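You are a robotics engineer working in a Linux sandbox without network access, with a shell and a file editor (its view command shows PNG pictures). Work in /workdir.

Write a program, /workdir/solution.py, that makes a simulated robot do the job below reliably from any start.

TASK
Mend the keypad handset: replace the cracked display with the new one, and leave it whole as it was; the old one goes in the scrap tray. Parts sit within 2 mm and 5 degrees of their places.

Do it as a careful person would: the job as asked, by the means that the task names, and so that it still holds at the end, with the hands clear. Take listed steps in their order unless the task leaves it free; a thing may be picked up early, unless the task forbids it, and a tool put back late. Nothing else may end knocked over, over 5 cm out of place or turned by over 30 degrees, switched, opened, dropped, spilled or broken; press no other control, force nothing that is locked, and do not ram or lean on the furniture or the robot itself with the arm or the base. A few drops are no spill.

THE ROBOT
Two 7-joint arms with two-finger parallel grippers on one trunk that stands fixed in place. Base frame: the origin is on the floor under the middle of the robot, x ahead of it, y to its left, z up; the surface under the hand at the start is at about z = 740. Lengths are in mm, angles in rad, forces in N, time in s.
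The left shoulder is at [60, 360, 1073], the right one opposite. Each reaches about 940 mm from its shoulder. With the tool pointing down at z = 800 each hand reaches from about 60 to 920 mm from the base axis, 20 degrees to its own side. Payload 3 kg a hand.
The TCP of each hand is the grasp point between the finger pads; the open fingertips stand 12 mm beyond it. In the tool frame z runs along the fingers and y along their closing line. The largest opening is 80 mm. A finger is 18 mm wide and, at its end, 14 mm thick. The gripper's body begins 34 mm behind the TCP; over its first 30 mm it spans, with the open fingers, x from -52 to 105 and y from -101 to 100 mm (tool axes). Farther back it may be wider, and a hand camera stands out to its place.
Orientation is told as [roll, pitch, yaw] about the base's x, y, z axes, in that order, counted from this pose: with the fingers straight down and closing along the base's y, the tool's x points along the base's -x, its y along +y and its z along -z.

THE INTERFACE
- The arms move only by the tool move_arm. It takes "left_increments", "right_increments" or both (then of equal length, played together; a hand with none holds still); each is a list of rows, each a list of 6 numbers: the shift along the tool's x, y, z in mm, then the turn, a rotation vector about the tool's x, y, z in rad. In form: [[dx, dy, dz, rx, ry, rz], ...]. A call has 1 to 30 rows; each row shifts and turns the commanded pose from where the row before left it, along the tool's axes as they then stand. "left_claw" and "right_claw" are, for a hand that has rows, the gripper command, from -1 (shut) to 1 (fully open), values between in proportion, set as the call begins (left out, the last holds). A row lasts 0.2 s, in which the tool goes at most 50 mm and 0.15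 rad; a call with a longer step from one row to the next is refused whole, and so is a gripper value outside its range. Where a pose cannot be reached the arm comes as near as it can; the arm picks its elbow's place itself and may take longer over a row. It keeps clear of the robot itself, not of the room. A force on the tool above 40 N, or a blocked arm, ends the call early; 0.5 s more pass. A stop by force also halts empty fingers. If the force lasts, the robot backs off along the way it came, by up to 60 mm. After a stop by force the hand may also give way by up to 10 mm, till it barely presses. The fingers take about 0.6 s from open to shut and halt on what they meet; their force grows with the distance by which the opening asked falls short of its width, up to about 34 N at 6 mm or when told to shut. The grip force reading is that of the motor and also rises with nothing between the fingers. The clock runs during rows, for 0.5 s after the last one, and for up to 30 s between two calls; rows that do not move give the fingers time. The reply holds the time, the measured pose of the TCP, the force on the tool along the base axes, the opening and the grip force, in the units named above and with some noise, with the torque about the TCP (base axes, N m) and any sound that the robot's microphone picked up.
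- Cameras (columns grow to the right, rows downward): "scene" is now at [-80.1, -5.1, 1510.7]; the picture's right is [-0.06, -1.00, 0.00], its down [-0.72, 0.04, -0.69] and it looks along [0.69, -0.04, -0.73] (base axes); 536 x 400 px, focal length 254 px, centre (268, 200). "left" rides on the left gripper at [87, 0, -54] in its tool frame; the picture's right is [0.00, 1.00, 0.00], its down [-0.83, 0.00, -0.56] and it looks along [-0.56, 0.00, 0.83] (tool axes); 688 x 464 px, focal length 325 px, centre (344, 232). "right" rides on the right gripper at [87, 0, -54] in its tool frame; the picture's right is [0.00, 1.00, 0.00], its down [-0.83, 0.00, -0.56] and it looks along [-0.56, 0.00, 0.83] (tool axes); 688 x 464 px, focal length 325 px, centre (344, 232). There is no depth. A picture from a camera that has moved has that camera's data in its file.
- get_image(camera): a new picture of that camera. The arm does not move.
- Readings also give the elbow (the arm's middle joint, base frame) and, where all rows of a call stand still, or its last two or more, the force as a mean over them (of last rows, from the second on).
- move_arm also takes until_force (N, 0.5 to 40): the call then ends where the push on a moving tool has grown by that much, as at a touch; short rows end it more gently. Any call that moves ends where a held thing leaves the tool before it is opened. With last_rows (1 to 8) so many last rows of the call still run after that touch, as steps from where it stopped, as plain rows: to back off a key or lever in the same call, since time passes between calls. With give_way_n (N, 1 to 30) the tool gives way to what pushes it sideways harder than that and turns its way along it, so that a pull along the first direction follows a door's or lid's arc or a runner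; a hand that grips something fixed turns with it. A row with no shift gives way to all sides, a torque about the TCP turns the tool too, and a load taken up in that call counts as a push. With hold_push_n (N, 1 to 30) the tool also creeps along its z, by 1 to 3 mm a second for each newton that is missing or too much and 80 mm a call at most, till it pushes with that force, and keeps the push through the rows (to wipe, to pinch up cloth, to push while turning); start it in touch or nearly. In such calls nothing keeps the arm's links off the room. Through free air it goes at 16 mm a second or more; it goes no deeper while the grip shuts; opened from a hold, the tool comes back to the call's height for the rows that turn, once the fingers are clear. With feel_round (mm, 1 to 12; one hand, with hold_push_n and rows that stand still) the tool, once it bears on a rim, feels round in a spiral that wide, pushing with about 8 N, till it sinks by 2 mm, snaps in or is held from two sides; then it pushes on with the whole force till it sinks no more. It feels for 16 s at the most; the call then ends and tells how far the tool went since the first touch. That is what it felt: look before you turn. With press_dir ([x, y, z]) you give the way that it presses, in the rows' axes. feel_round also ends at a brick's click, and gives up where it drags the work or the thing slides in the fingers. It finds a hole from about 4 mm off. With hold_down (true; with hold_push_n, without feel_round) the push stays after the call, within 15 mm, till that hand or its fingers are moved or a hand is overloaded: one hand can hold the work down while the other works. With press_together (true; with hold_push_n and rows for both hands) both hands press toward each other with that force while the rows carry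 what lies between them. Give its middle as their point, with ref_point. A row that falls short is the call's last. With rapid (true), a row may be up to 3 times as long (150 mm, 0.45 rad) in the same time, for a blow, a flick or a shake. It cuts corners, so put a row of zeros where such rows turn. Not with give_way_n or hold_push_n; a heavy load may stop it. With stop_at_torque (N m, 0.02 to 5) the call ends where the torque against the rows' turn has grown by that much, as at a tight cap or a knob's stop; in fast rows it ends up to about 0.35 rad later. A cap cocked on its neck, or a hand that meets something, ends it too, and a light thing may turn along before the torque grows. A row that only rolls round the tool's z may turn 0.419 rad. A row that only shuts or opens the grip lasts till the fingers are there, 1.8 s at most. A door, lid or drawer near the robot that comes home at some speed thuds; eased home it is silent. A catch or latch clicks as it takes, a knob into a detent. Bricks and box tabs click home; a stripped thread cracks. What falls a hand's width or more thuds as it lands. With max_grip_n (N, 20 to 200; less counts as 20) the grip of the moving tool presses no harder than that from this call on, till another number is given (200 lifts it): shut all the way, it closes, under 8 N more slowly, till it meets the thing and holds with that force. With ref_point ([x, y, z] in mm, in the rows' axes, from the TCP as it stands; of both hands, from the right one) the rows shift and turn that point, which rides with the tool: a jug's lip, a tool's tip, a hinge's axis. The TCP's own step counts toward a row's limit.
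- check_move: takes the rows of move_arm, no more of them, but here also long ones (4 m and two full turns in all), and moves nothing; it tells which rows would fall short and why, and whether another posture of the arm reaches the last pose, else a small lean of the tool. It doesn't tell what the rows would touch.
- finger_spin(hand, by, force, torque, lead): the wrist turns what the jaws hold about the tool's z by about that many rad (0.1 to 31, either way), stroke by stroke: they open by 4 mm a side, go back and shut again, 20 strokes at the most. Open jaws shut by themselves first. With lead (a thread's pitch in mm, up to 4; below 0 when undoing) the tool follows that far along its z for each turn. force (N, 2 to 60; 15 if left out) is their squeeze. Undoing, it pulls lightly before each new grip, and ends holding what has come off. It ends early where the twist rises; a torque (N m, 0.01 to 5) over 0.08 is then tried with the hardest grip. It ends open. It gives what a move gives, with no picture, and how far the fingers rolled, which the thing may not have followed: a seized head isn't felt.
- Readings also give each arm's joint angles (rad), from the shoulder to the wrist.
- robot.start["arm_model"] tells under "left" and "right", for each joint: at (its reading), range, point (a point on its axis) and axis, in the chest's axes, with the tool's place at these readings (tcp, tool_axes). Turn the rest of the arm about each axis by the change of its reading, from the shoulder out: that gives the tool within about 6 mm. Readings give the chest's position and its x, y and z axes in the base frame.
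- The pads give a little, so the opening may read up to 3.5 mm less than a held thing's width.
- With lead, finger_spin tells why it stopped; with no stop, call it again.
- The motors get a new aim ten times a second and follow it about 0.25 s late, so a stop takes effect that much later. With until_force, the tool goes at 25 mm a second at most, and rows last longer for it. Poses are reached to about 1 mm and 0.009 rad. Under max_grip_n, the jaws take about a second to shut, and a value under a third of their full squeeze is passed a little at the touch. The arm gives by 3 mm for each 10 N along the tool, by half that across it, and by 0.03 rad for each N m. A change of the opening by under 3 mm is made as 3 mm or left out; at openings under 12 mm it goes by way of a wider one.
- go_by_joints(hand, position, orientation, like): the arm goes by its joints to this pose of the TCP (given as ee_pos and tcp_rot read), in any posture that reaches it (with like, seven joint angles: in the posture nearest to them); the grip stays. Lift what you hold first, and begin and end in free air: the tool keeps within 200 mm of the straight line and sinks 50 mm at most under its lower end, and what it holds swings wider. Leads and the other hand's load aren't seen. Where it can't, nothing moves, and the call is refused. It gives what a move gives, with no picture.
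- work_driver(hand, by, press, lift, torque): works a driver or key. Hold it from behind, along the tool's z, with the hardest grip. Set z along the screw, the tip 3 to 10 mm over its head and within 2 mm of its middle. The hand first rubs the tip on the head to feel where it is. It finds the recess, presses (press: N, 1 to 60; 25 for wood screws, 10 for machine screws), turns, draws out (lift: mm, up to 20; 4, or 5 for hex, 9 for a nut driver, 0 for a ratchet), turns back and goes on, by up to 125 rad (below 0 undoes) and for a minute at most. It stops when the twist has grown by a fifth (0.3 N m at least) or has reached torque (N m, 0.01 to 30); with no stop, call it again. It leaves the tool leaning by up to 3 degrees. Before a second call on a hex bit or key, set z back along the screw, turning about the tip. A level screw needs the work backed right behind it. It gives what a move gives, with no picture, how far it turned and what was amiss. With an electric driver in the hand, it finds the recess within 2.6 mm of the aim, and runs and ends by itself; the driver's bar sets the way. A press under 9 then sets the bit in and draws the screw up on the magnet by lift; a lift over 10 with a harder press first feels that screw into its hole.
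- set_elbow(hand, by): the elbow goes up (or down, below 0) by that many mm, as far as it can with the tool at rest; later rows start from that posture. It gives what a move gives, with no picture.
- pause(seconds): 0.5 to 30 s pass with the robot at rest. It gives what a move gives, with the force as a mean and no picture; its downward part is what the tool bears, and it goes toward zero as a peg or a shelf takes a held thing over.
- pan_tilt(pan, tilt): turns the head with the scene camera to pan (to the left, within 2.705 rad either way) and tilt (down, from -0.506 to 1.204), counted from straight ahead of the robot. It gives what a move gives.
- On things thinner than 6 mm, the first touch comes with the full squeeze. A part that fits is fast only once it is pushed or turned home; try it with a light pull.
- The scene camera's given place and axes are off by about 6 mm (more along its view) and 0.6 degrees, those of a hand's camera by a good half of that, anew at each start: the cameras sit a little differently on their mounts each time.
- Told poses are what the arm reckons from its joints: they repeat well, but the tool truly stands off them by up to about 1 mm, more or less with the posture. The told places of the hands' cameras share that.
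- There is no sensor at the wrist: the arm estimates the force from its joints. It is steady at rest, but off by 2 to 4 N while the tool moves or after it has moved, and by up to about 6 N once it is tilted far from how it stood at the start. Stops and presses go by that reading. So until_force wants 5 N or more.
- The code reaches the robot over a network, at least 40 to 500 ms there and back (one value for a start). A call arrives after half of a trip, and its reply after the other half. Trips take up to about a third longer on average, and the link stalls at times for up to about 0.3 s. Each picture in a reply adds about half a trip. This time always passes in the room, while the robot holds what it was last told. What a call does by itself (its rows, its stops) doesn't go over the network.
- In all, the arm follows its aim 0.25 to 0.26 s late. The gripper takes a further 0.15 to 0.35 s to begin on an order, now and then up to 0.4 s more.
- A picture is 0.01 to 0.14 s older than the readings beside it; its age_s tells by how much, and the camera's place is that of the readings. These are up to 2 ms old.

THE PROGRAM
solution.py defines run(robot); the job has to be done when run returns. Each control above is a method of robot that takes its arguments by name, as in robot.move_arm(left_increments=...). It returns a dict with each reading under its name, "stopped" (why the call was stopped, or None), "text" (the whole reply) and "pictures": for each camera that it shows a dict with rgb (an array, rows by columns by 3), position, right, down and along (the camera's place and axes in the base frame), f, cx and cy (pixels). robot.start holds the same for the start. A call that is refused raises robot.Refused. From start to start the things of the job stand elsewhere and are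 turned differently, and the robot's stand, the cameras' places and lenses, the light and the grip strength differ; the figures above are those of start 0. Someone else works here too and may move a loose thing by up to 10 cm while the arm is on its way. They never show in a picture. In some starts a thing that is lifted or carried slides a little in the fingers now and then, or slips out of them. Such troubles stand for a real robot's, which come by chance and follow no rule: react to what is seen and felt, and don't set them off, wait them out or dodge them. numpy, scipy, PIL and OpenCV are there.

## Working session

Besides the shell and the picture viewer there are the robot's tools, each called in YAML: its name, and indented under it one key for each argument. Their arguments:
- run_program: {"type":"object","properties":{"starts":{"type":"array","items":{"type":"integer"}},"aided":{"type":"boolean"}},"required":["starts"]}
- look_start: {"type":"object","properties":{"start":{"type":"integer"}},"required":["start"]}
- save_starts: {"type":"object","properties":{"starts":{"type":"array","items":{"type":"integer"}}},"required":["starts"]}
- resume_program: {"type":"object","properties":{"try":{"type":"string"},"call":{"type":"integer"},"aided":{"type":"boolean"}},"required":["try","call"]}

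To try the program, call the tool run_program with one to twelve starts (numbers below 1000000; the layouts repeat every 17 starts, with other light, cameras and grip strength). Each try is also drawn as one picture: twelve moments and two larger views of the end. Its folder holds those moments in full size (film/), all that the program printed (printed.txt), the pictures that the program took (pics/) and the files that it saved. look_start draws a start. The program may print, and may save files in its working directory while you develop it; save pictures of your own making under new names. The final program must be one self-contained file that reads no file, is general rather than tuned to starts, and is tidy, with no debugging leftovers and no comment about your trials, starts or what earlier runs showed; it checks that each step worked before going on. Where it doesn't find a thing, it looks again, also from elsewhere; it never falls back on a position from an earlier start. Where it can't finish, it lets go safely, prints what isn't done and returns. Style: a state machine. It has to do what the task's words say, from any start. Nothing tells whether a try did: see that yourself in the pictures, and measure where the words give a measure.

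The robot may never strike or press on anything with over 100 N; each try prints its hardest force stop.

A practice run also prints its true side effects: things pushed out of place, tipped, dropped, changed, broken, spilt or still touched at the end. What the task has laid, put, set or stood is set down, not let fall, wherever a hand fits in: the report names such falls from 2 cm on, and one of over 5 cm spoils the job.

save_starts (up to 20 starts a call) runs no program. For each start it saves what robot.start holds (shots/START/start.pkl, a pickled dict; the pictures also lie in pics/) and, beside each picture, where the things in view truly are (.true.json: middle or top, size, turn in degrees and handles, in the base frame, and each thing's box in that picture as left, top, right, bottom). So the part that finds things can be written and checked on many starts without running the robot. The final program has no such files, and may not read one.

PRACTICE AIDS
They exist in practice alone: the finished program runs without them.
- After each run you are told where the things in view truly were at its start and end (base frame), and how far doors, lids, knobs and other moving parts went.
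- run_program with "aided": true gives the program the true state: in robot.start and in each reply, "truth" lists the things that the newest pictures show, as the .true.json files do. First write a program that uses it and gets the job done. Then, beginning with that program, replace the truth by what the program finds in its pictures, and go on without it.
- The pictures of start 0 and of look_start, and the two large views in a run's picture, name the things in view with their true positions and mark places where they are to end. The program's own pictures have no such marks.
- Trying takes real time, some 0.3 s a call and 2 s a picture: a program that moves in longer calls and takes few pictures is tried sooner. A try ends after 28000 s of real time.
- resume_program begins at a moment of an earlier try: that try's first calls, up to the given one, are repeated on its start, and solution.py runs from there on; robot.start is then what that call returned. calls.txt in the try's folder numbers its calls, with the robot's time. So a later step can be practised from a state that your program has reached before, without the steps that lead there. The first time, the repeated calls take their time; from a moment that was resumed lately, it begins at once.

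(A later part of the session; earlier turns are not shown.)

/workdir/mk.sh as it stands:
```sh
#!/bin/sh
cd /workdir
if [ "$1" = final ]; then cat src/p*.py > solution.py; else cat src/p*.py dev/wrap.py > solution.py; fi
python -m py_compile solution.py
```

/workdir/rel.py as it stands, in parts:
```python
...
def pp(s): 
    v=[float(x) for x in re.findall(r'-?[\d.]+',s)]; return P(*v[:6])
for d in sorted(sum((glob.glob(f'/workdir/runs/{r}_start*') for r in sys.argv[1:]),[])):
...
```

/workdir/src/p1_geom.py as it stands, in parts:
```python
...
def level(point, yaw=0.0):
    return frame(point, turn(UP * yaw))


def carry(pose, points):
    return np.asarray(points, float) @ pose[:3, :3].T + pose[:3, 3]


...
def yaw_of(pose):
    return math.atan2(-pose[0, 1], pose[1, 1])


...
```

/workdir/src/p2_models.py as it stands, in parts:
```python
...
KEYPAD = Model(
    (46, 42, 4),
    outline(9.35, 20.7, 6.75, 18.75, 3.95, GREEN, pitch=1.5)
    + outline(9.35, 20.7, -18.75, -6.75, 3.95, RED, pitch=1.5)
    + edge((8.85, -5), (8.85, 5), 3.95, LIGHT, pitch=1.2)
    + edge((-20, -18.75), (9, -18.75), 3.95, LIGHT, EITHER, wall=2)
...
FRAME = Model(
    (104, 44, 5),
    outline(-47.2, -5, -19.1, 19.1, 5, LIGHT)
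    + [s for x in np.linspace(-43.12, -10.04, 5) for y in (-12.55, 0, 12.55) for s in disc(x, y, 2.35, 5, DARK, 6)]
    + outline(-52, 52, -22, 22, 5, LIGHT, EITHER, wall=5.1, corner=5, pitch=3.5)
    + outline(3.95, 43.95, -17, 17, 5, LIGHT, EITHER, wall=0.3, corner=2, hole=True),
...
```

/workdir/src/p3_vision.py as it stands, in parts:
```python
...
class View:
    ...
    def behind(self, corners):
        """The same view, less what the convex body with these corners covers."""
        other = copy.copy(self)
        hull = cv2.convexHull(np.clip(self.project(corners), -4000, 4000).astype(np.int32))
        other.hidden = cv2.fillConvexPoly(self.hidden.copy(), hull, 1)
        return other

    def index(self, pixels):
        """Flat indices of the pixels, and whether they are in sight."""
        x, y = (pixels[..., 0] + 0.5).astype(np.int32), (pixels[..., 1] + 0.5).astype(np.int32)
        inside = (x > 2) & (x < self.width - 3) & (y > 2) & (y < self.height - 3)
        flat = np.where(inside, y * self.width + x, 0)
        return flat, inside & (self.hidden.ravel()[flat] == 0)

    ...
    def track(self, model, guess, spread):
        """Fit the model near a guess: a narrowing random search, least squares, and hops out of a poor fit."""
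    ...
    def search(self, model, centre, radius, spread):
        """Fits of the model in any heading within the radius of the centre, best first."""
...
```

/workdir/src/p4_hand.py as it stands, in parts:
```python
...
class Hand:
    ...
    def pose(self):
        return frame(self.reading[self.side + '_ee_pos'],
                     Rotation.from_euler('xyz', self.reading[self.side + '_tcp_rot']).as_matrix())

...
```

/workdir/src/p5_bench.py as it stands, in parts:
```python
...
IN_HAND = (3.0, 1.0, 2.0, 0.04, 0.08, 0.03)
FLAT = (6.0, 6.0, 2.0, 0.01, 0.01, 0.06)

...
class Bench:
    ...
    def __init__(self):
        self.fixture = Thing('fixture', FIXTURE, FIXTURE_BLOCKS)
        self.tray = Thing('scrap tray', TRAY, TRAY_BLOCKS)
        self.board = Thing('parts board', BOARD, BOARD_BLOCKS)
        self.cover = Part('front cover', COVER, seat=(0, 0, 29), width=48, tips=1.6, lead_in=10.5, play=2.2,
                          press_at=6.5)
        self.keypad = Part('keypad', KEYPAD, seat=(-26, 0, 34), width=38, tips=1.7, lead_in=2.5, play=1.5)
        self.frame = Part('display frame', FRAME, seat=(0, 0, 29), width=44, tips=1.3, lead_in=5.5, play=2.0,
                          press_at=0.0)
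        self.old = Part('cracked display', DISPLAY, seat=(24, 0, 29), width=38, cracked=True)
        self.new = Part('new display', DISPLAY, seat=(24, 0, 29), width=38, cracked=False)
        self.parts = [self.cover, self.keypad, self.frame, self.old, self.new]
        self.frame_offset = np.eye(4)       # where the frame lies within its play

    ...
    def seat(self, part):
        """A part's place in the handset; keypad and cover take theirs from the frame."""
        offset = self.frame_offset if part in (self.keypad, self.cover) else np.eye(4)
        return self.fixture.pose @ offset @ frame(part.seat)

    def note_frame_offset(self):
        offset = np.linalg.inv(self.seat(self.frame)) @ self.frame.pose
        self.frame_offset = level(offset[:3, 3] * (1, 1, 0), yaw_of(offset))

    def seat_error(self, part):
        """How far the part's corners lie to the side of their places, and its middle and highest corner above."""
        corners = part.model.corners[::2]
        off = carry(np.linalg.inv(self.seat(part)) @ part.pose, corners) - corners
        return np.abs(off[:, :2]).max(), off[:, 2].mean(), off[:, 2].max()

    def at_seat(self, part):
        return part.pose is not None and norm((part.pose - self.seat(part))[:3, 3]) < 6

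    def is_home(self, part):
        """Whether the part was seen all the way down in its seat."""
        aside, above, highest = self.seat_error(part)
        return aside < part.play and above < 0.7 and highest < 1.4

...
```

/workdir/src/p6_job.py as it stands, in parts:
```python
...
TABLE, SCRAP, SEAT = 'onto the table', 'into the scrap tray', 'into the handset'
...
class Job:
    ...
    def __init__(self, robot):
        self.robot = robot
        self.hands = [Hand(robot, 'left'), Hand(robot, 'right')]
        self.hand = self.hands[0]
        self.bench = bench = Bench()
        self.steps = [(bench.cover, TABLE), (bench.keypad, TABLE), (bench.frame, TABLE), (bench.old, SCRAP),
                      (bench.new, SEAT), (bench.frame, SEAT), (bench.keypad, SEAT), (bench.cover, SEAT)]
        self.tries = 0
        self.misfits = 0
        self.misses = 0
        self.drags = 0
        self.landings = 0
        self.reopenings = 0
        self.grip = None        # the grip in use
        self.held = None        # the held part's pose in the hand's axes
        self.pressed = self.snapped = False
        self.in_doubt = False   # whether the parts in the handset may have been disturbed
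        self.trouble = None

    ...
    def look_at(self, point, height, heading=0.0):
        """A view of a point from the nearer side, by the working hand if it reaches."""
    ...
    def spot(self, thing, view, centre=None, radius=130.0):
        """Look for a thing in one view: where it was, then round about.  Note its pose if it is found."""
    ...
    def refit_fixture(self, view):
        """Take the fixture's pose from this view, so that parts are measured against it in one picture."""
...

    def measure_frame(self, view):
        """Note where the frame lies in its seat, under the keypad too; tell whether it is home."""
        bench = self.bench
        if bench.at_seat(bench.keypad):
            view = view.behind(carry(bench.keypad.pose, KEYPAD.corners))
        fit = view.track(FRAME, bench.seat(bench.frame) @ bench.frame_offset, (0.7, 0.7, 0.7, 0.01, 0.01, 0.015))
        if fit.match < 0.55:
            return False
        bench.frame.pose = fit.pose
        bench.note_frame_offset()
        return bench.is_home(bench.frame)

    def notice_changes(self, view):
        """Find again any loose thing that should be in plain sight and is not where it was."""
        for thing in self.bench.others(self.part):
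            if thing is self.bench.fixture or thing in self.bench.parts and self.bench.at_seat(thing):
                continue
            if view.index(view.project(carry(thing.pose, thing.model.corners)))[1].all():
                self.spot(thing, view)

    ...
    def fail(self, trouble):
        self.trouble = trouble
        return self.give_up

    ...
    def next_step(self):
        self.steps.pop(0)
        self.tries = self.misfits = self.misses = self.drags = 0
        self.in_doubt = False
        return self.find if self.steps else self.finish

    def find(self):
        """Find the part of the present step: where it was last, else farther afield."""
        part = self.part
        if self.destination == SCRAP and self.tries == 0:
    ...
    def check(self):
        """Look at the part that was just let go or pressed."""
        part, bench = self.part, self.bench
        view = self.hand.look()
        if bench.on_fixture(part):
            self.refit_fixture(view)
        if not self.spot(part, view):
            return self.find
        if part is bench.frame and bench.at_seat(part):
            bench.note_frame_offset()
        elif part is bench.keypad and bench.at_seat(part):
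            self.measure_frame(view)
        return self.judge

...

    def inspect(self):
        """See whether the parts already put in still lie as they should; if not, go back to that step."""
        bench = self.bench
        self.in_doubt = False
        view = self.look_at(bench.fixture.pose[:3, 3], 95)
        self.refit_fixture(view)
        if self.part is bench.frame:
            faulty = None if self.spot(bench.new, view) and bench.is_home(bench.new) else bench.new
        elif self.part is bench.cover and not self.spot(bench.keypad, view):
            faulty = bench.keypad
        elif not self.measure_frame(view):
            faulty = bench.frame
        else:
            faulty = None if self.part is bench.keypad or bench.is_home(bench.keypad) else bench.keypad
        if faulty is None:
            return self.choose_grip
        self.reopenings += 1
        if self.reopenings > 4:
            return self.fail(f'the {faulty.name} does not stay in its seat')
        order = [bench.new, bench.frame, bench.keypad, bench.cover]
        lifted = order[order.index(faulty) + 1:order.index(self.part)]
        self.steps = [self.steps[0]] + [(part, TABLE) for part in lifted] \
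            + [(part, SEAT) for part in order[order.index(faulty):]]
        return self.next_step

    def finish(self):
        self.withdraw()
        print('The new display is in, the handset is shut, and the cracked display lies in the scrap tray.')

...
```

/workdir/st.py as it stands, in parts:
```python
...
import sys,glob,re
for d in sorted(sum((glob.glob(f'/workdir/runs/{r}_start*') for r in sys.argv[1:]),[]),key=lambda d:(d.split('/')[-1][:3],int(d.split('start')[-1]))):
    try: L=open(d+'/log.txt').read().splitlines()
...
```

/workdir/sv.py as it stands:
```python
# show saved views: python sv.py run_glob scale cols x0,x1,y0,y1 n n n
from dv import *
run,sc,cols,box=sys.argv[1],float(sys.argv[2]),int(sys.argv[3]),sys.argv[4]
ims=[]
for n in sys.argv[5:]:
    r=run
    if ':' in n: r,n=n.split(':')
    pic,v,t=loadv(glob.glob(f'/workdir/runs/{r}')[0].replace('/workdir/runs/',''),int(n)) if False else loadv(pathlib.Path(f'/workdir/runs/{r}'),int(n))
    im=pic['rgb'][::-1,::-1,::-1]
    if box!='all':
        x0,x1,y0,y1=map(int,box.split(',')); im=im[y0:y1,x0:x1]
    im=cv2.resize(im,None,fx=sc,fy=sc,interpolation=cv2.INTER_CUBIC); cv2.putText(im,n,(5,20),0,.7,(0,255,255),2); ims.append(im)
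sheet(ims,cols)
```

```bash
cd /workdir; cat > lg.sh <<'E'
#!/bin/sh
# lg.sh run_start 'from pattern' nlines [mv]
if [ -n "$4" ]; then F='zzzz'; else F='      mv\|    pic'; fi
awk -v p="$2" '$0~p{c++} c>=1' /workdir/runs/$1/log.txt | grep -v "$F" | sed 's/ tries.*//; s/into the handset//; s/onto the table/T/; s/np.float64//g; s/fixture \[.*\] \(m.* rel\)/fx \1/; s/  */ /g' | cut -c1-150 | head -$3
E
chmod +x lg.sh; ./lg.sh 014_start4 "STATE lower_in display frame" 75; echo; ./lg.sh 014_start8 "STATE carry_in keypad" 45
```

```text
STATE lower_in display frame 
 TRUTH display frame [664.0, -85.0, 773.0] 0.0 0
 held True [-0.01 -0.24 -13.05 | 0.2 -0.7 0.1] m0.91 s0.96 n1
 fx m0.79 s0.63 n1 rel [0.45 0.15 1.31 | 0.1 -0.2 0.1] err 0.51 1.31 1.51
STATE check display frame 
 TRUTH display frame [664.0, -85.0, 774.0] 1.0 2
 fixture [664.61 -85.16 739.94 | 0.2 -0.4 0.4] m0.85 s0.96 n1 
 spot display frame True [664.39 -85.58 771.09 | 0.3 -2.4 1.3] m0.95 s1.00 n1 rel [-0.02 -0.29 2.15 | 0.1 -2.0 0.9] err 1.12 2.15 4.01
STATE judge display frame 
STATE press display frame 
STATE check display frame 
 TRUTH display frame [664.0, -85.0, 772.0] 0.0 0
 fixture [664.76 -85.19 739.68 | 0.3 -0.4 0.4] m0.86 s1.00 n1 
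 spot display frame True [664.46 -85.35 769.02 | 0.2 -0.3 0.6] m0.94 s1.00 n1 rel [-0.10 0.02 0.34 | -0.1 0.1 0.2] err 0.23 0.34 0.46
STATE judge display frame 
STATE next_step display frame 
STATE find keypad 
 spot keypad True [500.99 20.98 740.05 | -0.0 0.1 -0.3] m0.92 s1.00 n1 
STATE judge keypad 
STATE choose_grip keypad 
 grip ('right', '[501.03 20.99 753.75 | -0.0 0.1 -0.3]', 38, 50, (0.0), 508)
 TRUTH keypad [412.0, 51.0, 742.0] 4.0 0
 spot keypad True [412.54 49.81 738.97 | -0.1 -0.6 4.5] m0.99 s0.55 n14 
 grip ('right', '[412.39 49.82 752.67 | -0.1 -0.6 4.5]', 38, 50, (0.1), 465)
 spot keypad True [412.30 50.88 739.75 | 0.2 0.1 4.5] m0.95 s1.00 n1 
 grip ('right', '[412.32 50.83 753.45 | 0.2 0.1 4.5]', 38, 50, (0.1), 467)
STATE grasp keypad 
STATE route keypad 
 TRUTH keypad [412.0, 51.0, 751.0] 4.0 0
 held True [0.05 -0.18 -13.77 | -0.3 0.3 -0.0] m0.83 s0.90 n1
STATE carry_in keypad 
STATE line_up keypad 
 TRUTH keypad [638.0, -85.0, 783.0] 0.0 1
 held True [-0.38 -0.12 -13.51 | -0.1 -0.4 0.1] m0.84 s0.88 n1
 fx m0.75 s0.60 n1 rel [-0.04 0.17 7.04 | 0.1 -0.5 0.1] err 0.21 7.04 7.30
 TRUTH keypad [638.0, -85.0, 779.0] 0.0 0
 held True [-0.23 -0.16 -13.61 | 0.0 -0.4 0.1] m0.86 s0.90 n1
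 fx m0.75 s0.71 n1 rel [-0.28 0.04 2.69 | 0.3 -0.2 0.1] err 0.31 2.69 2.88
STATE lower_in keypad 
 TRUTH keypad [638.0, -85.0, 776.0] 0.0 0
 held True [-0.20 -0.17 -13.72 | -0.3 -0.2 0.1] m0.84 s0.90 n1
 fx m0.75 s0.73 n1 rel [-0.10 0.14 0.09 | -0.1 0.1 0.0] err 0.15 0.09 0.13
STATE check keypad 
 fixture [664.69 -84.90 740.08 | 0.3 -0.3 0.4] m0.77 s0.92 n1 
 spot keypad True [637.84 -84.98 774.41 | 0.0 -0.2 0.6] m0.93 s1.00 n1 rel [-0.55 0.36 0.49 | -0.2 0.1 -0.1] err 0.56 0.49 0.62
 frame False m0.94 s0.44 n1 rel [0.98 -0.00 0.70 | 0.1 1.9 0.3] err 1.11 0.70 2.44
STATE judge keypad 
STATE choose_grip keypad 
 grip ('right', '[637.78 -84.99 788.11 | 0.0 -0.2 0.6]', 38, 50, (0.0), 557)
 fixture [664.83 -84.80 739.95 | 0.3 -0.4 0.4] m0.77 s0.95 n1 
 spot keypad True [637.99 -84.88 774.28 | 0.0 0.0 0.6] m0.92 s1.00 n1 rel [-1.61 0.42 0.49 | -0.3 0.4 -0.1] err 1.65 0.49 0.75
 grip ('right', '[638.00 -84.88 787.98 | 0.0 0.0 0.6]', 38, 50, (0.0), 558)
STATE grasp keypad 
STATE route keypad 
 TRUTH keypad [638.0, -85.0, 786.0] 0.0 0
 held True [-0.24 -0.16 -13.83 | 0.3 -0.4 -0.0] m0.80 s0.90 n1
STATE carry_in keypad 
STATE line_up keypad 
 TRUTH keypad [640.0, -85.0, 785.0] 0.0 0
 held True [-0.27 -0.11 -13.80 | 0.8 -0.4 0.1] m0.82 s0.90 n1
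 fx m0.73 s0.60 n1 rel [0.60 0.57 8.81 | 0.3 -0.2 0.1] err 0.65 8.81 8.97
 TRUTH keypad [640.0, -86.0, 779.0] 0.0 0
 held True [-0.23 -0.14 -13.84 | 0.5 -0.4 0.1] m0.85 s0.90 n1
 fx m0.72 s0.65 n1 rel [0.51 -0.71 2.97 | -0.0 0.0 0.0] err 0.72 2.97 3.00
 TRUTH keypad [639.0, -86.0, 779.0] 0.0 0
 held True [-0.17 -0.12 -13.85 | 0.7 -0.4 0.1] m0.84 s0.90 n1
 fx m0.73 s0.67 n1 rel [0.04 -0.37 2.82 | 0.1 -0.1 0.0] err 0.37 2.82 2.89
STATE lower_in keypad 
 TRUTH keypad [639.0, -86.0, 777.0] 0.0 0
 held True [0.78 -0.20 -14.29 | -0.1 1.4 -0.2] m0.76 s0.90 n1
 fx m0.75 s0.73 n1 rel [0.98 -0.35 0.68 | -0.6 1.8 -0.3] err 1.11 0.68 1.65
STATE check keypad 
 TRUTH keypad [639.0, -86.0, 777.0] 0.0 1
 fixture [664.69 -85.23 739.84 | 0.3 -0.4 0.4] m0.76 s0.89 n1 
 spot keypad True [638.98 -85.88 774.84 | 0.3 -1.0 0.3] m0.92 s1.00 n1 rel [-0.47 -0.19 1.17 | 0.0 -0.7 -0.3] err 0.58 1.17 1.45

STATE carry_in keypad 
STATE line_up keypad 
 TRUTH keypad [638.0, -135.0, 783.0] 0.0 1
 held True [0.92 0.10 -13.85 | -0.2 -0.8 -0.3] m0.93 s0.90 n1
 fx m0.77 s0.63 n1 rel [-0.13 -0.35 6.34 | 0.4 0.3 0.2] err 0.42 6.34 6.57
 TRUTH keypad [638.0, -135.0, 779.0] 0.0 1
 held True [0.86 0.09 -13.81 | -0.2 -0.7 -0.4] m0.93 s0.90 n1
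 fx m0.75 s0.62 n1 rel [-0.18 -0.04 2.49 | -0.2 0.3 0.1] err 0.22 2.49 2.69
STATE lower_in keypad 
 TRUTH keypad [638.0, -135.0, 776.0] 0.0 0
 held True [0.81 0.09 -13.80 | -0.3 -0.5 -0.4] m0.92 s0.90 n1
 fx m0.77 s0.68 n1 rel [0.11 0.15 0.02 | -0.1 0.2 0.1] err 0.20 0.02 0.13
STATE check keypad 
 fixture [663.79 -135.55 739.30 | -0.2 0.1 -0.3] m0.81 s0.94 n1 
 spot keypad True [637.83 -134.96 773.53 | -0.1 0.3 -0.6] m0.99 s1.00 n1 rel [-0.14 0.16 0.19 | 0.1 0.3 0.0] err 0.17 0.19 0.34
 frame False m1.00 s0.45 n1 rel [1.49 -0.03 0.37 | 0.0 1.5 -0.3] err 1.62 0.37 1.76
STATE judge keypad 
STATE choose_grip keypad 
 grip ('right', '[637.91 -134.94 787.23 | -0.1 0.3 -0.6]', 38, 50, (0.0), 539)
 fixture [663.87 -135.43 739.53 | -0.1 0.1 -0.3] m0.82 s0.96 n1 
 spot keypad True [637.88 -134.84 773.76 | -0.2 0.3 -0.6] m0.99 s1.00 n1 rel [-1.54 0.25 0.18 | -0.0 0.2 -0.0] err 1.54 0.18 0.28
 grip ('right', '[637.96 -134.81 787.46 | -0.2 0.3 -0.6]', 38, 50, (0.0), 539)
STATE grasp keypad 
STATE route keypad 
 TRUTH keypad [638.0, -135.0, 785.0] 0.0 0
 held True [0.13 0.11 -13.64 | -0.1 -0.4 0.1] m0.95 s0.90 n1
STATE carry_in keypad 
STATE line_up keypad 
 TRUTH keypad [639.0, -135.0, 784.0] 0.0 0
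 held True [0.09 0.12 -13.62 | -0.1 -0.4 0.1] m0.94 s0.90 n1
 fx m0.76 s0.61 n1 rel [-0.46 -0.26 7.57 | -0.0 -0.1 0.1] err 0.50 7.57 7.62
 TRUTH keypad [640.0, -135.0, 778.0] 0.0 0
 held True [0.12 0.11 -13.63 | -0.2 -0.4 0.0] m0.96 s0.90 n1
 fx m0.77 s0.62 n1 rel [0.48 0.23 2.06 | -0.1 -0.0 0.0] err 0.49 2.06 2.11
STATE lower_in keypad 
 TRUTH keypad [640.0, -135.0, 777.0] 0.0 0
 held True [0.11 0.12 -13.62 | -0.2 -0.4 0.1] m0.95 s0.90 n1
 fx m0.75 s0.61 n1 rel [0.57 0.41 0.95 | -0.2 -0.1 0.1] err 0.59 0.95 1.03
 TRUTH keypad [640.0, -134.0, 777.0] 0.0 0
 held True [0.06 0.11 -13.56 | -0.2 -0.5 -0.0] m0.95 s0.90 n1
 fx m0.76 s0.61 n1 rel [0.62 0.47 0.88 | -0.0 -0.2 -0.1] err 0.67 0.88 0.98
STATE line_up keypad 
 TRUTH keypad [640.0, -135.0, 779.0] 0.0 0
 held True [0.15 0.11 -13.63 | -0.2 -0.5 0.0] m0.95 s0.90 n1
 fx m0.77 s0.61 n1 rel [0.15 0.19 3.16 | 0.0 -0.2 -0.1] err 0.23 3.16 3.26
```

```bash
cd /workdir; python - <<'E'
p='src/p6_job.py'; s=open(p).read()
i=s.index("    def measure_frame(self"); j=s.index("    def notice_changes(self")
s=s[:i]+'''    def measure_frame(self, view):
        """Note where the frame lies within the play of its seat, under the keypad too."""
        bench = self.bench
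        if bench.at_seat(bench.keypad):
            view = view.behind(carry(bench.keypad.pose, KEYPAD.corners))
        fit = view.track(FRAME, bench.seat(bench.frame) @ bench.frame_offset, IN_PLAY)
        if fit.match > 0.55:
            offset = np.linalg.inv(bench.seat(bench.frame)) @ fit.pose
            bench.frame_offset = level((0, offset[1, 3], 0), yaw_of(offset))

'''+s[j:]
s=s.replace('''        if part is bench.frame and bench.at_seat(part):
            bench.note_frame_offset()
        elif part is bench.keypad and bench.at_seat(part):
            self.measure_frame(view)
''','''        if bench.at_seat(part) and (part is bench.keypad or part is bench.frame and bench.is_home(part)):
            self.measure_frame(view)
''')
i=s.index("    def inspect(self"); j=s.index("    def finish(self")
s=s[:i]+'''    def inspect(self):
        """See whether the part put in before this one still lies as it should; if not, go back to its step."""
        bench = self.bench
        below = bench.stack[bench.stack.index(self.part) - 1]
        self.in_doubt = False
        view = self.look_at(bench.fixture.pose[:3, 3], 95)
        self.refit_fixture(view)
        if self.spot(below, view) and bench.at_seat(below):
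            if below is not bench.new:
                self.measure_frame(view)
            if bench.is_home(below):
                return self.choose_grip
        self.reopenings += 1
        if self.reopenings > 5:
            return self.fail(f'the {below.name} does not stay in its seat')
        self.steps.insert(0, (below, SEAT))
        return self.begin_step

'''+s[j:]
s=s.replace('''        self.steps.pop(0)
        self.tries = self.misfits = self.misses = self.drags = 0
        self.in_doubt = False
        return self.find if self.steps else self.finish
''','''        self.steps.pop(0)
        return self.begin_step if self.steps else self.finish

    def begin_step(self):
        self.tries = self.misfits = self.misses = self.drags = 0
        self.pressed = self.snapped = self.in_doubt = False
        return self.find
''')
s=s.replace('''(bench.old, SCRAP),
                      (bench.new, SEAT), (bench.frame, SEAT), (bench.keypad, SEAT), (bench.cover, SEAT)]''','''(bench.old, SCRAP)]
        self.steps += [(part, SEAT) for part in bench.stack]''')
open(p,'w').write(s)
p='src/p5_bench.py'; s=open(p).read()
i=s.index("    def note_frame_offset"); j=s.index("    def seat_error")
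s=s[:i]+s[j:]
s=s.replace("        self.frame_offset = np.eye(4) ","        self.stack = [self.new, self.frame, self.keypad, self.cover]\n        self.frame_offset = np.eye(4) ")
s=s.replace("FLAT = (","IN_PLAY = (0.01, 0.8, 0.01, 0.0002, 0.0002, 0.02)\nFLAT = (")
open(p,'w').write(s)
E
./mk.sh; ./lg.sh 014_start7 "STATE lay_down display frame" 75 mv;  ./lg.sh 014_start10 "STATE grasp new" 8; ./lg.sh 014_start11 "STATE find cracked" 60 mv | grep -v pic
```

```text
STATE lay_down display frame T
 mv l 1 t 80.5 [713.6, 64.3, 793.4] [ 0.1 -0.1 0.4] F [-0.9, -0.1, -2.1] gap 43.5 
 mv l 20 t 82.5 [662.7, 119.2, 793.9] [ 0. -0.4 0.4] F [0.2, -0.5, -1.4] gap 0.0 stopped in row 6 (left hand): the held thing left the tool; the comma
STATE lost display frame T
 mv l 3 t 83.7 [662.7, 119.2, 818.5] [ 0. -0.3 0.4] F [-1.3, -1.2, -1.2] gap 0.0 
STATE find display frame T
 mv l 4 {'left_claw': 1.0} t 85.1 [624.1, 119.5, 879.8] [-0.3 0. 0. ] F [0.1, 0.7, -1.2] gap 80.0 
 pic 12 left
 TRUTH display frame [682.0, 119.0, 750.0] 0.0 20
 spot display frame True [682.60 117.74 747.60 | -20.0 -0.2 -0.0] m0.93 s1.00 n14 
STATE judge display frame T
STATE choose_grip display frame T
 grip None
STATE drag display frame T
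 mv l 3 {'left_claw': -1.0} t 89.8 [683.1, 119.5, 819.6] [ 0. 0. -0.1] F [-1.2, -0.7, 1.1] gap 0.0 
 mv l 4 {'left_claw': -1.0} t 91.2 [682.8, 119.9, 796.4] [-0.1 0. -0.1] F [-1.4, -0.2, 0.8] gap 0.0 
 mv l 5 {'left_claw': -1.0} t 92.8 [682.7, 120.0, 796.5] [-0.1 0. -0.1] F [-1.4, -0.2, 0.8] gap 0.0 
 mv l 5 t 94.3 [682.7, 120.1, 780.3] [-0.1 0. -0.1] F [-0.8, -0.7, 1.2] gap 0.0 
 mv l 22 {'until_force': 5.0} t 98.1 [682.6, 120.2, 766.7] [-0.1 0.1 -0.1] F [-0.5, -0.3, 1.9] gap 0.0 stopped in row 16 (left hand): the force on the
 mv l 18 {'hold_push_n': 6} t 102.3 [683.2, 163.0, 758.4] [-0.3 -0.1 -0.2] F [-2.3, -3.8, 4.9] gap 0.0 
 mv l 6 t 104.0 [682.8, 165.1, 786.9] [-0.3 -0.1 -0.2] F [-0.7, -1.6, -1.4] gap 0.0 
STATE find display frame T
 mv l 2 t 105.0 [682.5, 165.1, 820.1] [-0.3 -0.1 -0.2] F [-1.3, -0.9, -1.1] gap 0.0 
 mv l 5 {'left_claw': 1.0} t 106.6 [644.0, 117.5, 879.7] [ 0.1 -0.1 0. ] F [-0.1, 0.2, -0.6] gap 79.8 
 pic 13 left
 TRUTH display frame [685.0, 144.0, 743.0] 0.0 0
 spot display frame True [685.10 143.29 739.66 | 0.1 -0.2 -0.3] m0.99 s1.00 n14 
STATE judge display frame T
STATE choose_grip display frame T
 grip None
STATE drag display frame T
 mv l 2 {'left_claw': -1.0} t 111.3 [685.3, 143.7, 819.9] [ 0.2 -0.4 -0.1] F [-1.0, -0.3, -0.8] gap 0.0 
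 mv l 5 {'left_claw': -1.0} t 112.8 [685.2, 143.7, 789.1] [ 0.1 0.1 -0.1] F [-1.0, -0.9, 0.0] gap 0.0 
 mv l 5 {'left_claw': -1.0} t 114.4 [685.1, 143.7, 789.2] [0.1 0.1 0. ] F [-0.9, -0.8, 0.1] gap 0.0 
 mv l 4 t 115.8 [685.0, 143.9, 772.7] [0.1 0.1 0. ] F [-0.5, 0.5, 0.1] gap 0.0 
 mv l 22 {'until_force': 5.0} t 119.4 [685.2, 144.0, 758.7] [0.1 0.1 0. ] F [-0.5, -0.4, 2.5] gap 0.0 stopped in row 15 (left hand): the force on the 
 mv l 19 {'hold_push_n': 6} t 123.8 [673.8, 186.5, 758.4] [-0.1 0. -0.1] F [-0.5, -4.4, 5.5] gap 0.0 
 mv l 6 t 125.6 [673.3, 187.3, 787.4] [0.1 0.2 0. ] F [-0.9, -0.5, -0.2] gap 0.0 
STATE find display frame T
 mv l 2 t 126.6 [673.4, 187.3, 820.0] [0.1 0.1 0. ] F [-0.5, 0.4, -0.9] gap 0.0 
 mv l 4 {'left_claw': 1.0} t 127.9 [646.3, 143.1, 880.1] [0. 0. 0.1] F [-0.1, 0.5, 0.2] gap 79.6 
 pic 14 left
 TRUTH display frame [680.0, 172.0, 743.0] 2.0 0
 spot display frame True [679.96 171.80 739.51 | 0.1 -0.1 1.9] m0.98 s1.00 n14 
STATE judge display frame T
STATE next_step display frame T
STATE find cracked display into the scrap tray
 mv l 8 {'left_claw': 1.0} t 132.7 [629.5, 334.8, 940.4] [0. 0. 0.1] F [-1.6, -1.6, -0.3] gap 79.6 
 pic 15 left
 spot scrap tray True [700.52 334.53 738.70 | 0.2 2.2 0.3] m1.00 s1.00 n1 
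STATE choose_grip cracked display into the scrap tray
 grip ('left', '[737.33 65.03 782.74 | -0.1 -0.1 0.2]', 38, 50, (0.0), 656)
 mv l 8 {'left_claw': 0.25} t 135.1 [737.6, 65.4, 821.3] [0.2 0.1 0.2] F [-0.5, 0.2, -0.5] gap 49.6 
 mv l 3 {'left_claw': 0.25} t 136.2 [737.9, 65.1, 814.5] [0. 0. 0.1] F [-1.3, 0.3, 0.4] gap 49.6 
 pic 16 left
 fixture [713.79 64.21 740.17 | -0.2 -0.2 0.1] m0.91 s0.80 n1 
 spot cracked display True [737.53 64.35 769.40 | -0.1 -0.3 0.1] m0.93 s1.00 n1 rel [-0.16 -0.01 0.15 | 0.1 -0.1 -0.0] err 0.17 0.15 0.22
 grip ('left', '[737.46 64.37 782.40 | -0.1 -0.3 0.1]', 38, 50, (0.0), 655)
STATE grasp cracked display into the scrap tray
 mv l 5 {'left_claw': 0.25} t 138.2 [737.8, 65.1, 814.5] [0. 0. 0.1] F [-1.4, 0.2, 0.4] gap 49.6 
 mv l 2 t 139.2 [737.7, 65.1, 802.2] [ 0.1 -0.4 0.1] F [-1.6, -0.7, 0.7] gap 49.6 
 mv l 5 {'until_force': 10.0} t 140.8 [737.8, 64.0, 783.7] [ 0.1 -0.4 0.1] F [-1.2, -0.6, -0.8] gap 49.6 
 mv l 2 t 141.7 [737.8, 63.8, 782.2] [ 0.1 -0.4 0.1] F [-1.0, -0.8, 0.2] gap 49.6 
 mv l 5 {'left_claw': -1.0} t 143.7 [737.8, 63.9, 782.0] [ 0.1 -0.4 0.1] F [-0.8, -0.4, 0.3] gap 37.0 
 mv l 6 t 145.5 [737.8, 64.1, 791.7] [ 0.1 -0.4 0.1] F [-0.8, -0.5, -1.5] gap 37.0 
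STATE route cracked display into the scrap tray
 pic 17 left
 TRUTH cracked display [738.0, 65.0, 780.0] 0.0 0
 held True [-0.50 0.04 -12.66 | -0.3 0.2 0.1] m0.77 s0.90 n1
STATE scrap cracked display into the scrap tray
 mv l 22 t 150.7 [700.8, 333.9, 787.8] [0.4 0.1 0.1] F [-1.1, -1.2, -0.6] gap 37.0 
 pic 18 left
 TRUTH cracked display [701.0, 334.0, 777.0] 0.0 1
 held True [-0.46 0.05 -12.73 | -0.1 0.2 -0.0] m0.86 s0.90 n1
 mv l 7 {'until_force': 10.0} t 152.9 [701.1, 334.3, 761.7] [ 0. -0.4 0.1] F [-0.7, -0.1, 0.4] gap 37.0 
STATE grasp new display 
STATE route new display 
 TRUTH new display [674.0, -261.0, 767.0] 36.0 6
 held True [0.31 -0.31 -10.85 | -5.5 -0.2 0.0] m0.89 s0.86 n1
STATE lay_down new display 
 TRUTH new display [550.0, -245.0, 778.0] 0.0 1
 held True [0.39 -0.31 -10.91 | -5.5 -0.3 -0.0] m0.88 s0.86 n1
 spot keypad True [547.23 -139.45 739.84 | 0.1 0.0 -0.2] m0.95 s1.00 n1 
STATE find cracked display into the scrap tray
 mv r 5 t 109.6 [568.7, -191.5, 879.7] [-0.3 -0.5 -0.1] F [-1.0, 1.6, -2.8] gap 52.5 
 mv r 12 {'right_claw': 1.0} t 112.7 [379.4, -449.3, 1050.8] [-0.2 -0.1 0. ] F [-2.0, 2.9, -1.4] gap 80.0 
 mv l 13 {'left_claw': 1.0} t 116.0 [680.3, 183.8, 939.9] [0. 0. 0.] F [1.3, 0.0, 0.8] gap 80.0 
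 spot scrap tray True [751.19 185.13 738.58 | 0.2 2.4 0.1] m1.00 s1.00 n1 
STATE choose_grip cracked display into the scrap tray
 grip ('right', '[787.68 -85.64 780.85 | -0.1 -0.0 0.0]', 38, 50, (16.7), 695)
 mv l 13 {'left_claw': 1.0} t 122.3 [380.2, 450.0, 1050.0] [0. 0. 0.] F [1.8, -0.1, -3.1] gap 80.0 
 mv r 15 {'right_claw': 0.25} t 126.8 [788.6, -86.7, 820.1] [0. 0. 0.] F [-2.4, 3.3, -2.5] gap 50.0 
 mv r 3 {'right_claw': 0.25} t 128.9 [787.7, -85.3, 811.9] [0. 0. 0.] F [-0.3, 1.3, -0.3] gap 50.0 
 fixture [763.89 -85.97 738.70 | -0.2 -0.0 0.0] m0.81 s0.81 n1 
 spot cracked display True [787.72 -85.87 767.92 | -0.1 -0.1 -0.0] m0.94 s1.00 n1 rel [-0.17 -0.02 0.22 | 0.1 -0.1 -0.1] err 0.19 0.22 0.27
 grip ('right', '[787.71 -85.84 780.92 | -0.1 -0.1 -0.0]', 38, 50, (16.0), 695)
STATE grasp cracked display into the scrap tray
 mv r 5 {'right_claw': 0.25} t 133.5 [787.9, -85.2, 812.2] [0. 0. 0.] F [-0.1, 1.0, -0.1] gap 50.0 
 mv r 2 t 134.6 [787.8, -85.6, 800.9] [0. 0. 0.] F [-0.7, 1.4, -0.3] gap 50.0 
 mv r 5 {'until_force': 10.0} t 136.3 [787.6, -85.8, 782.4] [ 0. -0.1 0. ] F [-0.5, 1.6, -0.1] gap 50.0 
 mv r 2 t 137.5 [787.5, -85.8, 781.7] [0. 0. 0.] F [-0.7, 1.6, -0.1] gap 50.0 
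 mv r 2 t 138.6 [787.6, -85.7, 780.6] [0. 0. 0.] F [-0.4, 2.0, -0.1] gap 50.0 
 mv r 5 {'right_claw': -1.0} t 140.5 [787.7, -85.7, 780.7] [ 0. -0.1 0. ] F [-0.4, 2.1, 0.0] gap 36.9 
 mv r 6 t 142.4 [787.7, -85.7, 789.2] [0. 0. 0.] F [0.7, 1.4, -2.8] gap 36.9 
STATE route cracked display into the scrap tray
 TRUTH cracked display [788.0, -85.0, 780.0] 0.0 0
 held True [-0.11 -0.04 -12.86 | -0.1 0.0 -0.0] m0.76 s0.89 n1
STATE lay_down cracked display into the scrap tray
 mv r 20 t 147.7 [629.6, 109.7, 787.1] [ 0. -0.1 0. ] F [-0.1, 1.1, -0.5] gap 36.9 
 TRUTH cracked display [630.0, 110.0, 777.0] 0.0 0
 held True [0.01 -0.04 -12.95 | -0.1 -0.0 -0.0] m0.80 s0.89 n1
 mv r 8 {'until_force': 10.0} t 150.6 [629.2, 109.9, 757.8] [ 0. -0.1 0. ] F [-1.0, 0.8, 0.4] gap 36.9 
 mv r 12 {'until_force': 5.0} t 153.7 [629.3, 110.3, 751.8] [ 0. -0.1 0. ] F [-0.6, 0.8, -0.7] gap 36.9 stopped in row 12 (right hand): the force on t
 mv r 5 {'right_claw': -0.03} t 155.4 [629.3, 109.6, 751.6] [ 0. -0.1 0. ] F [-0.5, 0.3, -1.4] gap 39.0 
 mv r 5 {'right_claw': 0.18} t 157.5 [629.2, 109.6, 751.6] [ 0. -0.1 0. ] F [-0.5, 0.3, -1.4] gap 47.0 
 mv r 3 t 158.9 [629.2, 109.5, 761.3] [ 0. -0.1 0. ] F [-0.7, 0.2, -3.8] gap 47.0 
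 mv r 4 t 160.4 [629.4, 109.5, 783.4] [ 0. -0.1 0. ] F [-1.0, 2.0, -3.3] gap 47.0 
STATE check cracked display into the scrap tray
 TRUTH cracked display [629.0, 110.0, 742.0] 0.0 0
 spot cracked display True [629.31 109.75 738.49 | -0.2 -0.0 0.0] m0.91 s1.00 n1 
STATE judge cracked display into the scrap tray
STATE choose_grip cracked display into the scrap tray
 grip ('left', '[629.30 109.80 751.49 | -0.2 -0.0 0.0]', 38, 50, (0.7), 546)
 mv r 5 t 162.6 [629.9, 109.0, 879.9] [0.2 0.2 0. ] F [0.1, 1.6, -2.7] gap 47.0 
 mv r 18 {'right_claw': 1.0} t 167.0 [379.0, -450.0, 1047.7] [ 0.3 0.3 -0.1] F [-2.3, 1.0, -1.6] gap 80.0 
 mv l 13 {'left_claw': 0.25} t 170.3 [629.2, 109.9, 820.1] [0.1 0.1 0. ] F [-0.1, 0.8, 0.6] gap 50.0 
 mv l 5 {'left_claw': 0.25} t 172.0 [629.5, 110.4, 783.7] [0. 0. 0.] F [0.0, 1.8, 0.3] gap 50.0 
 spot cracked display True [629.29 110.58 739.90 | 0.3 -0.2 -0.0] m0.93 s1.00 n1 
 grip ('left', '[629.24 110.52 752.90 | 0.3 -0.2 -0.0]', 38, 50, (0.0), 545)
STATE grasp cracked display into the scrap tray
 mv l 5 {'left_claw': 0.25} t 174.2 [629.5, 110.4, 783.8] [0. 0. 0.] F [0.1, 1.8, 0.3] gap 50.0 
 mv l 2 t 175.5 [629.3, 110.4, 773.3] [0. 0. 0.] F [0.2, 2.7, 1.5] gap 50.0 
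 mv l 5 {'until_force': 10.0} t 177.2 [630.0, 110.7, 754.8] [0. 0. 0.] F [1.4, 0.7, 1.5] gap 50.0 
 mv l 3 t 178.6 [629.0, 110.7, 752.5] [0. 0. 0.] F [2.1, 1.0, 1.1] gap 50.0 
 mv l 5 {'left_claw': -1.0} t 180.7 [629.0, 110.7, 752.4] [0. 0. 0.] F [2.1, 1.2, 1.0] gap 36.9 
 mv l 6 t 182.6 [629.4, 110.9, 761.8] [0. 0. 0.] F [0.6, 2.4, -0.9] gap 36.9 
STATE route cracked display into the scrap tray
```

```bash
cd /workdir; cat > held.py <<'E'
from dv import *
import re
for d in sorted(sum((glob.glob(f'/workdir/runs/{r}_start*') for r in sys.argv[1:]),[])):
    out=[]; last=None; st=None
    for l in open(d+'/log.txt'):
        if l.startswith('STATE'):
            st=l.split()[1]; nm=l.split()[2][:3]
            if st=='grasp': last=None
        if 'held True' in l:
            v=np.array([float(x) for x in re.findall(r'-?[\d.]+',l[l.index('['):l.index(']')])]); m=float(re.search(r' m([\d.]+)',l).group(1))
            if last is None:
                if nm=='new' or abs(v[3:]).max()>1.5: out.append('%s:%s'%(nm,v[[0,2,3,4,5]]))
            elif abs(v-last).max()>1.5: out.append('%s~%s %s m%.2f'%(nm,st[:4],(v-last)[[0,2,3,4,5]].round(1),m))
            last=v
    print(d[-11:],'  '.join(out[:8]))
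E
python held.py 012 014; ./lg.sh 014_start10 "STATE grasp new" 12 mv; python sv.py 014_start10 3 3 240,450,60,300 23 24 25
```

```text
/012_start1 new:[ -0.77 -12.76  -1.2   -0.2    0.3 ]
/012_start2 cra:[ -0.63 -13.83   0.1    4.8    0.2 ]  new:[ -0.14 -12.33  -3.3    0.1    0.  ]
/012_start3 new:[  0.13 -13.05  -0.4   -0.1   -0.  ]
/012_start4 new:[ -0.36 -13.36   0.1   -0.     0.3 ]
/012_start5 new:[ -0.85 -12.95   1.3    0.1    0.1 ]
/012_start6 cra:[  2.57 -13.71  -0.1    0.1   90.  ]  new:[  5.66 -12.82  -1.     0.1    0.1 ]
/014_start1 new:[ -0.78 -12.58   2.6   -0.1   -0.2 ]  dis~line [ 0.2 -0.4  0.  -4.7  0.2] m0.98
014_start10 cra:[ -0.64 -13.31   0.3    4.7   -0.1 ]  new:[  0.31 -10.85  -5.5   -0.2    0.  ]  new:[  0.31 -12.69   0.5    0.     0.2 ]
014_start11 new:[  5.38 -13.    -1.1   -0.1    0.1 ]
014_start12 fro:[ -0.39 -13.68   0.1    5.3   -0.2 ]  dis:[ -0.78 -13.79   0.1    5.3    0.1 ]  cra:[  5.17 -13.93  -0.     5.3   -0.2 ]  new:[  5.27 -14.91   0.2   12.9    0.2 ]  fro:[ -0.41 -13.83  -0.4    5.     0.  ]
/014_start4 dis~lay_ [ 0.2 -0.2  0.  -2.1  0. ] m0.90  new:[ -0.34 -12.42   2.3   -0.1    0.2 ]  key~lowe [ 1.  -0.4 -0.8  1.8 -0.3] m0.76  key~lay_ [ 1.  -0.3 -0.2  2.2  0. ] m0.74  key~lowe [ 0.9 -0.4 -0.5  1.7 -0.2] m0.75  key~lowe [-0.9  0.5  0.2 -2.2  0.1] m0.86  key~lowe [ 1.  -0.5 -0.2  1.8 -0.2] m0.78  key~lowe [-0.9  0.3 -0.2 -1.7  0.3] m0.81
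/014_start7 new:[ -0.79 -12.27   2.    -0.2   -0.2 ]
/014_start8 new:[ -0.33 -12.7    1.4   -0.1    0.1 ]
/014_start9 cra:[ -0.73 -14.17  -0.1    5.1   -0.2 ]  new:[  0.64 -12.69  -2.7    0.    -0.1 ]
STATE grasp new display 
 mv r 5 {'right_claw': 0.25} t 170.1 [674.5, -260.1, 796.5] [-0.3 -1.1 36.2] F [0.3, 0.7, -0.4] gap 49.4 
 mv r 2 t 171.3 [672.8, -260.9, 786.4] [ 0.2 -0.5 36.2] F [-0.8, 2.7, -0.4] gap 49.4 
 mv r 5 {'until_force': 10.0} t 173.1 [673.2, -260.7, 767.9] [ 0.2 -0.5 36.2] F [-0.3, 1.6, 0.2] gap 49.4 
 mv r 3 t 174.5 [673.2, -260.9, 766.2] [-0.2 -0.2 36.2] F [0.0, 1.3, -0.4] gap 49.4 
 mv r 2 t 175.7 [673.2, -260.8, 766.2] [-0.2 -0.2 36.2] F [0.0, 1.4, -0.7] gap 49.4 
 mv r 5 {'right_claw': -1.0} t 177.9 [673.3, -260.5, 766.2] [-0.2 -0.2 36.2] F [0.1, 1.4, -0.5] gap 36.9 
 mv r 6 t 179.9 [673.4, -260.2, 775.4] [-0.2 -0.2 36.2] F [0.0, 1.4, -1.5] gap 36.9 
STATE route new display 
 pic 21 right
 TRUTH new display [674.0, -261.0, 767.0] 36.0 6
 held True [0.31 -0.31 -10.85 | -5.5 -0.2 0.0] m0.89 s0.86 n1
```

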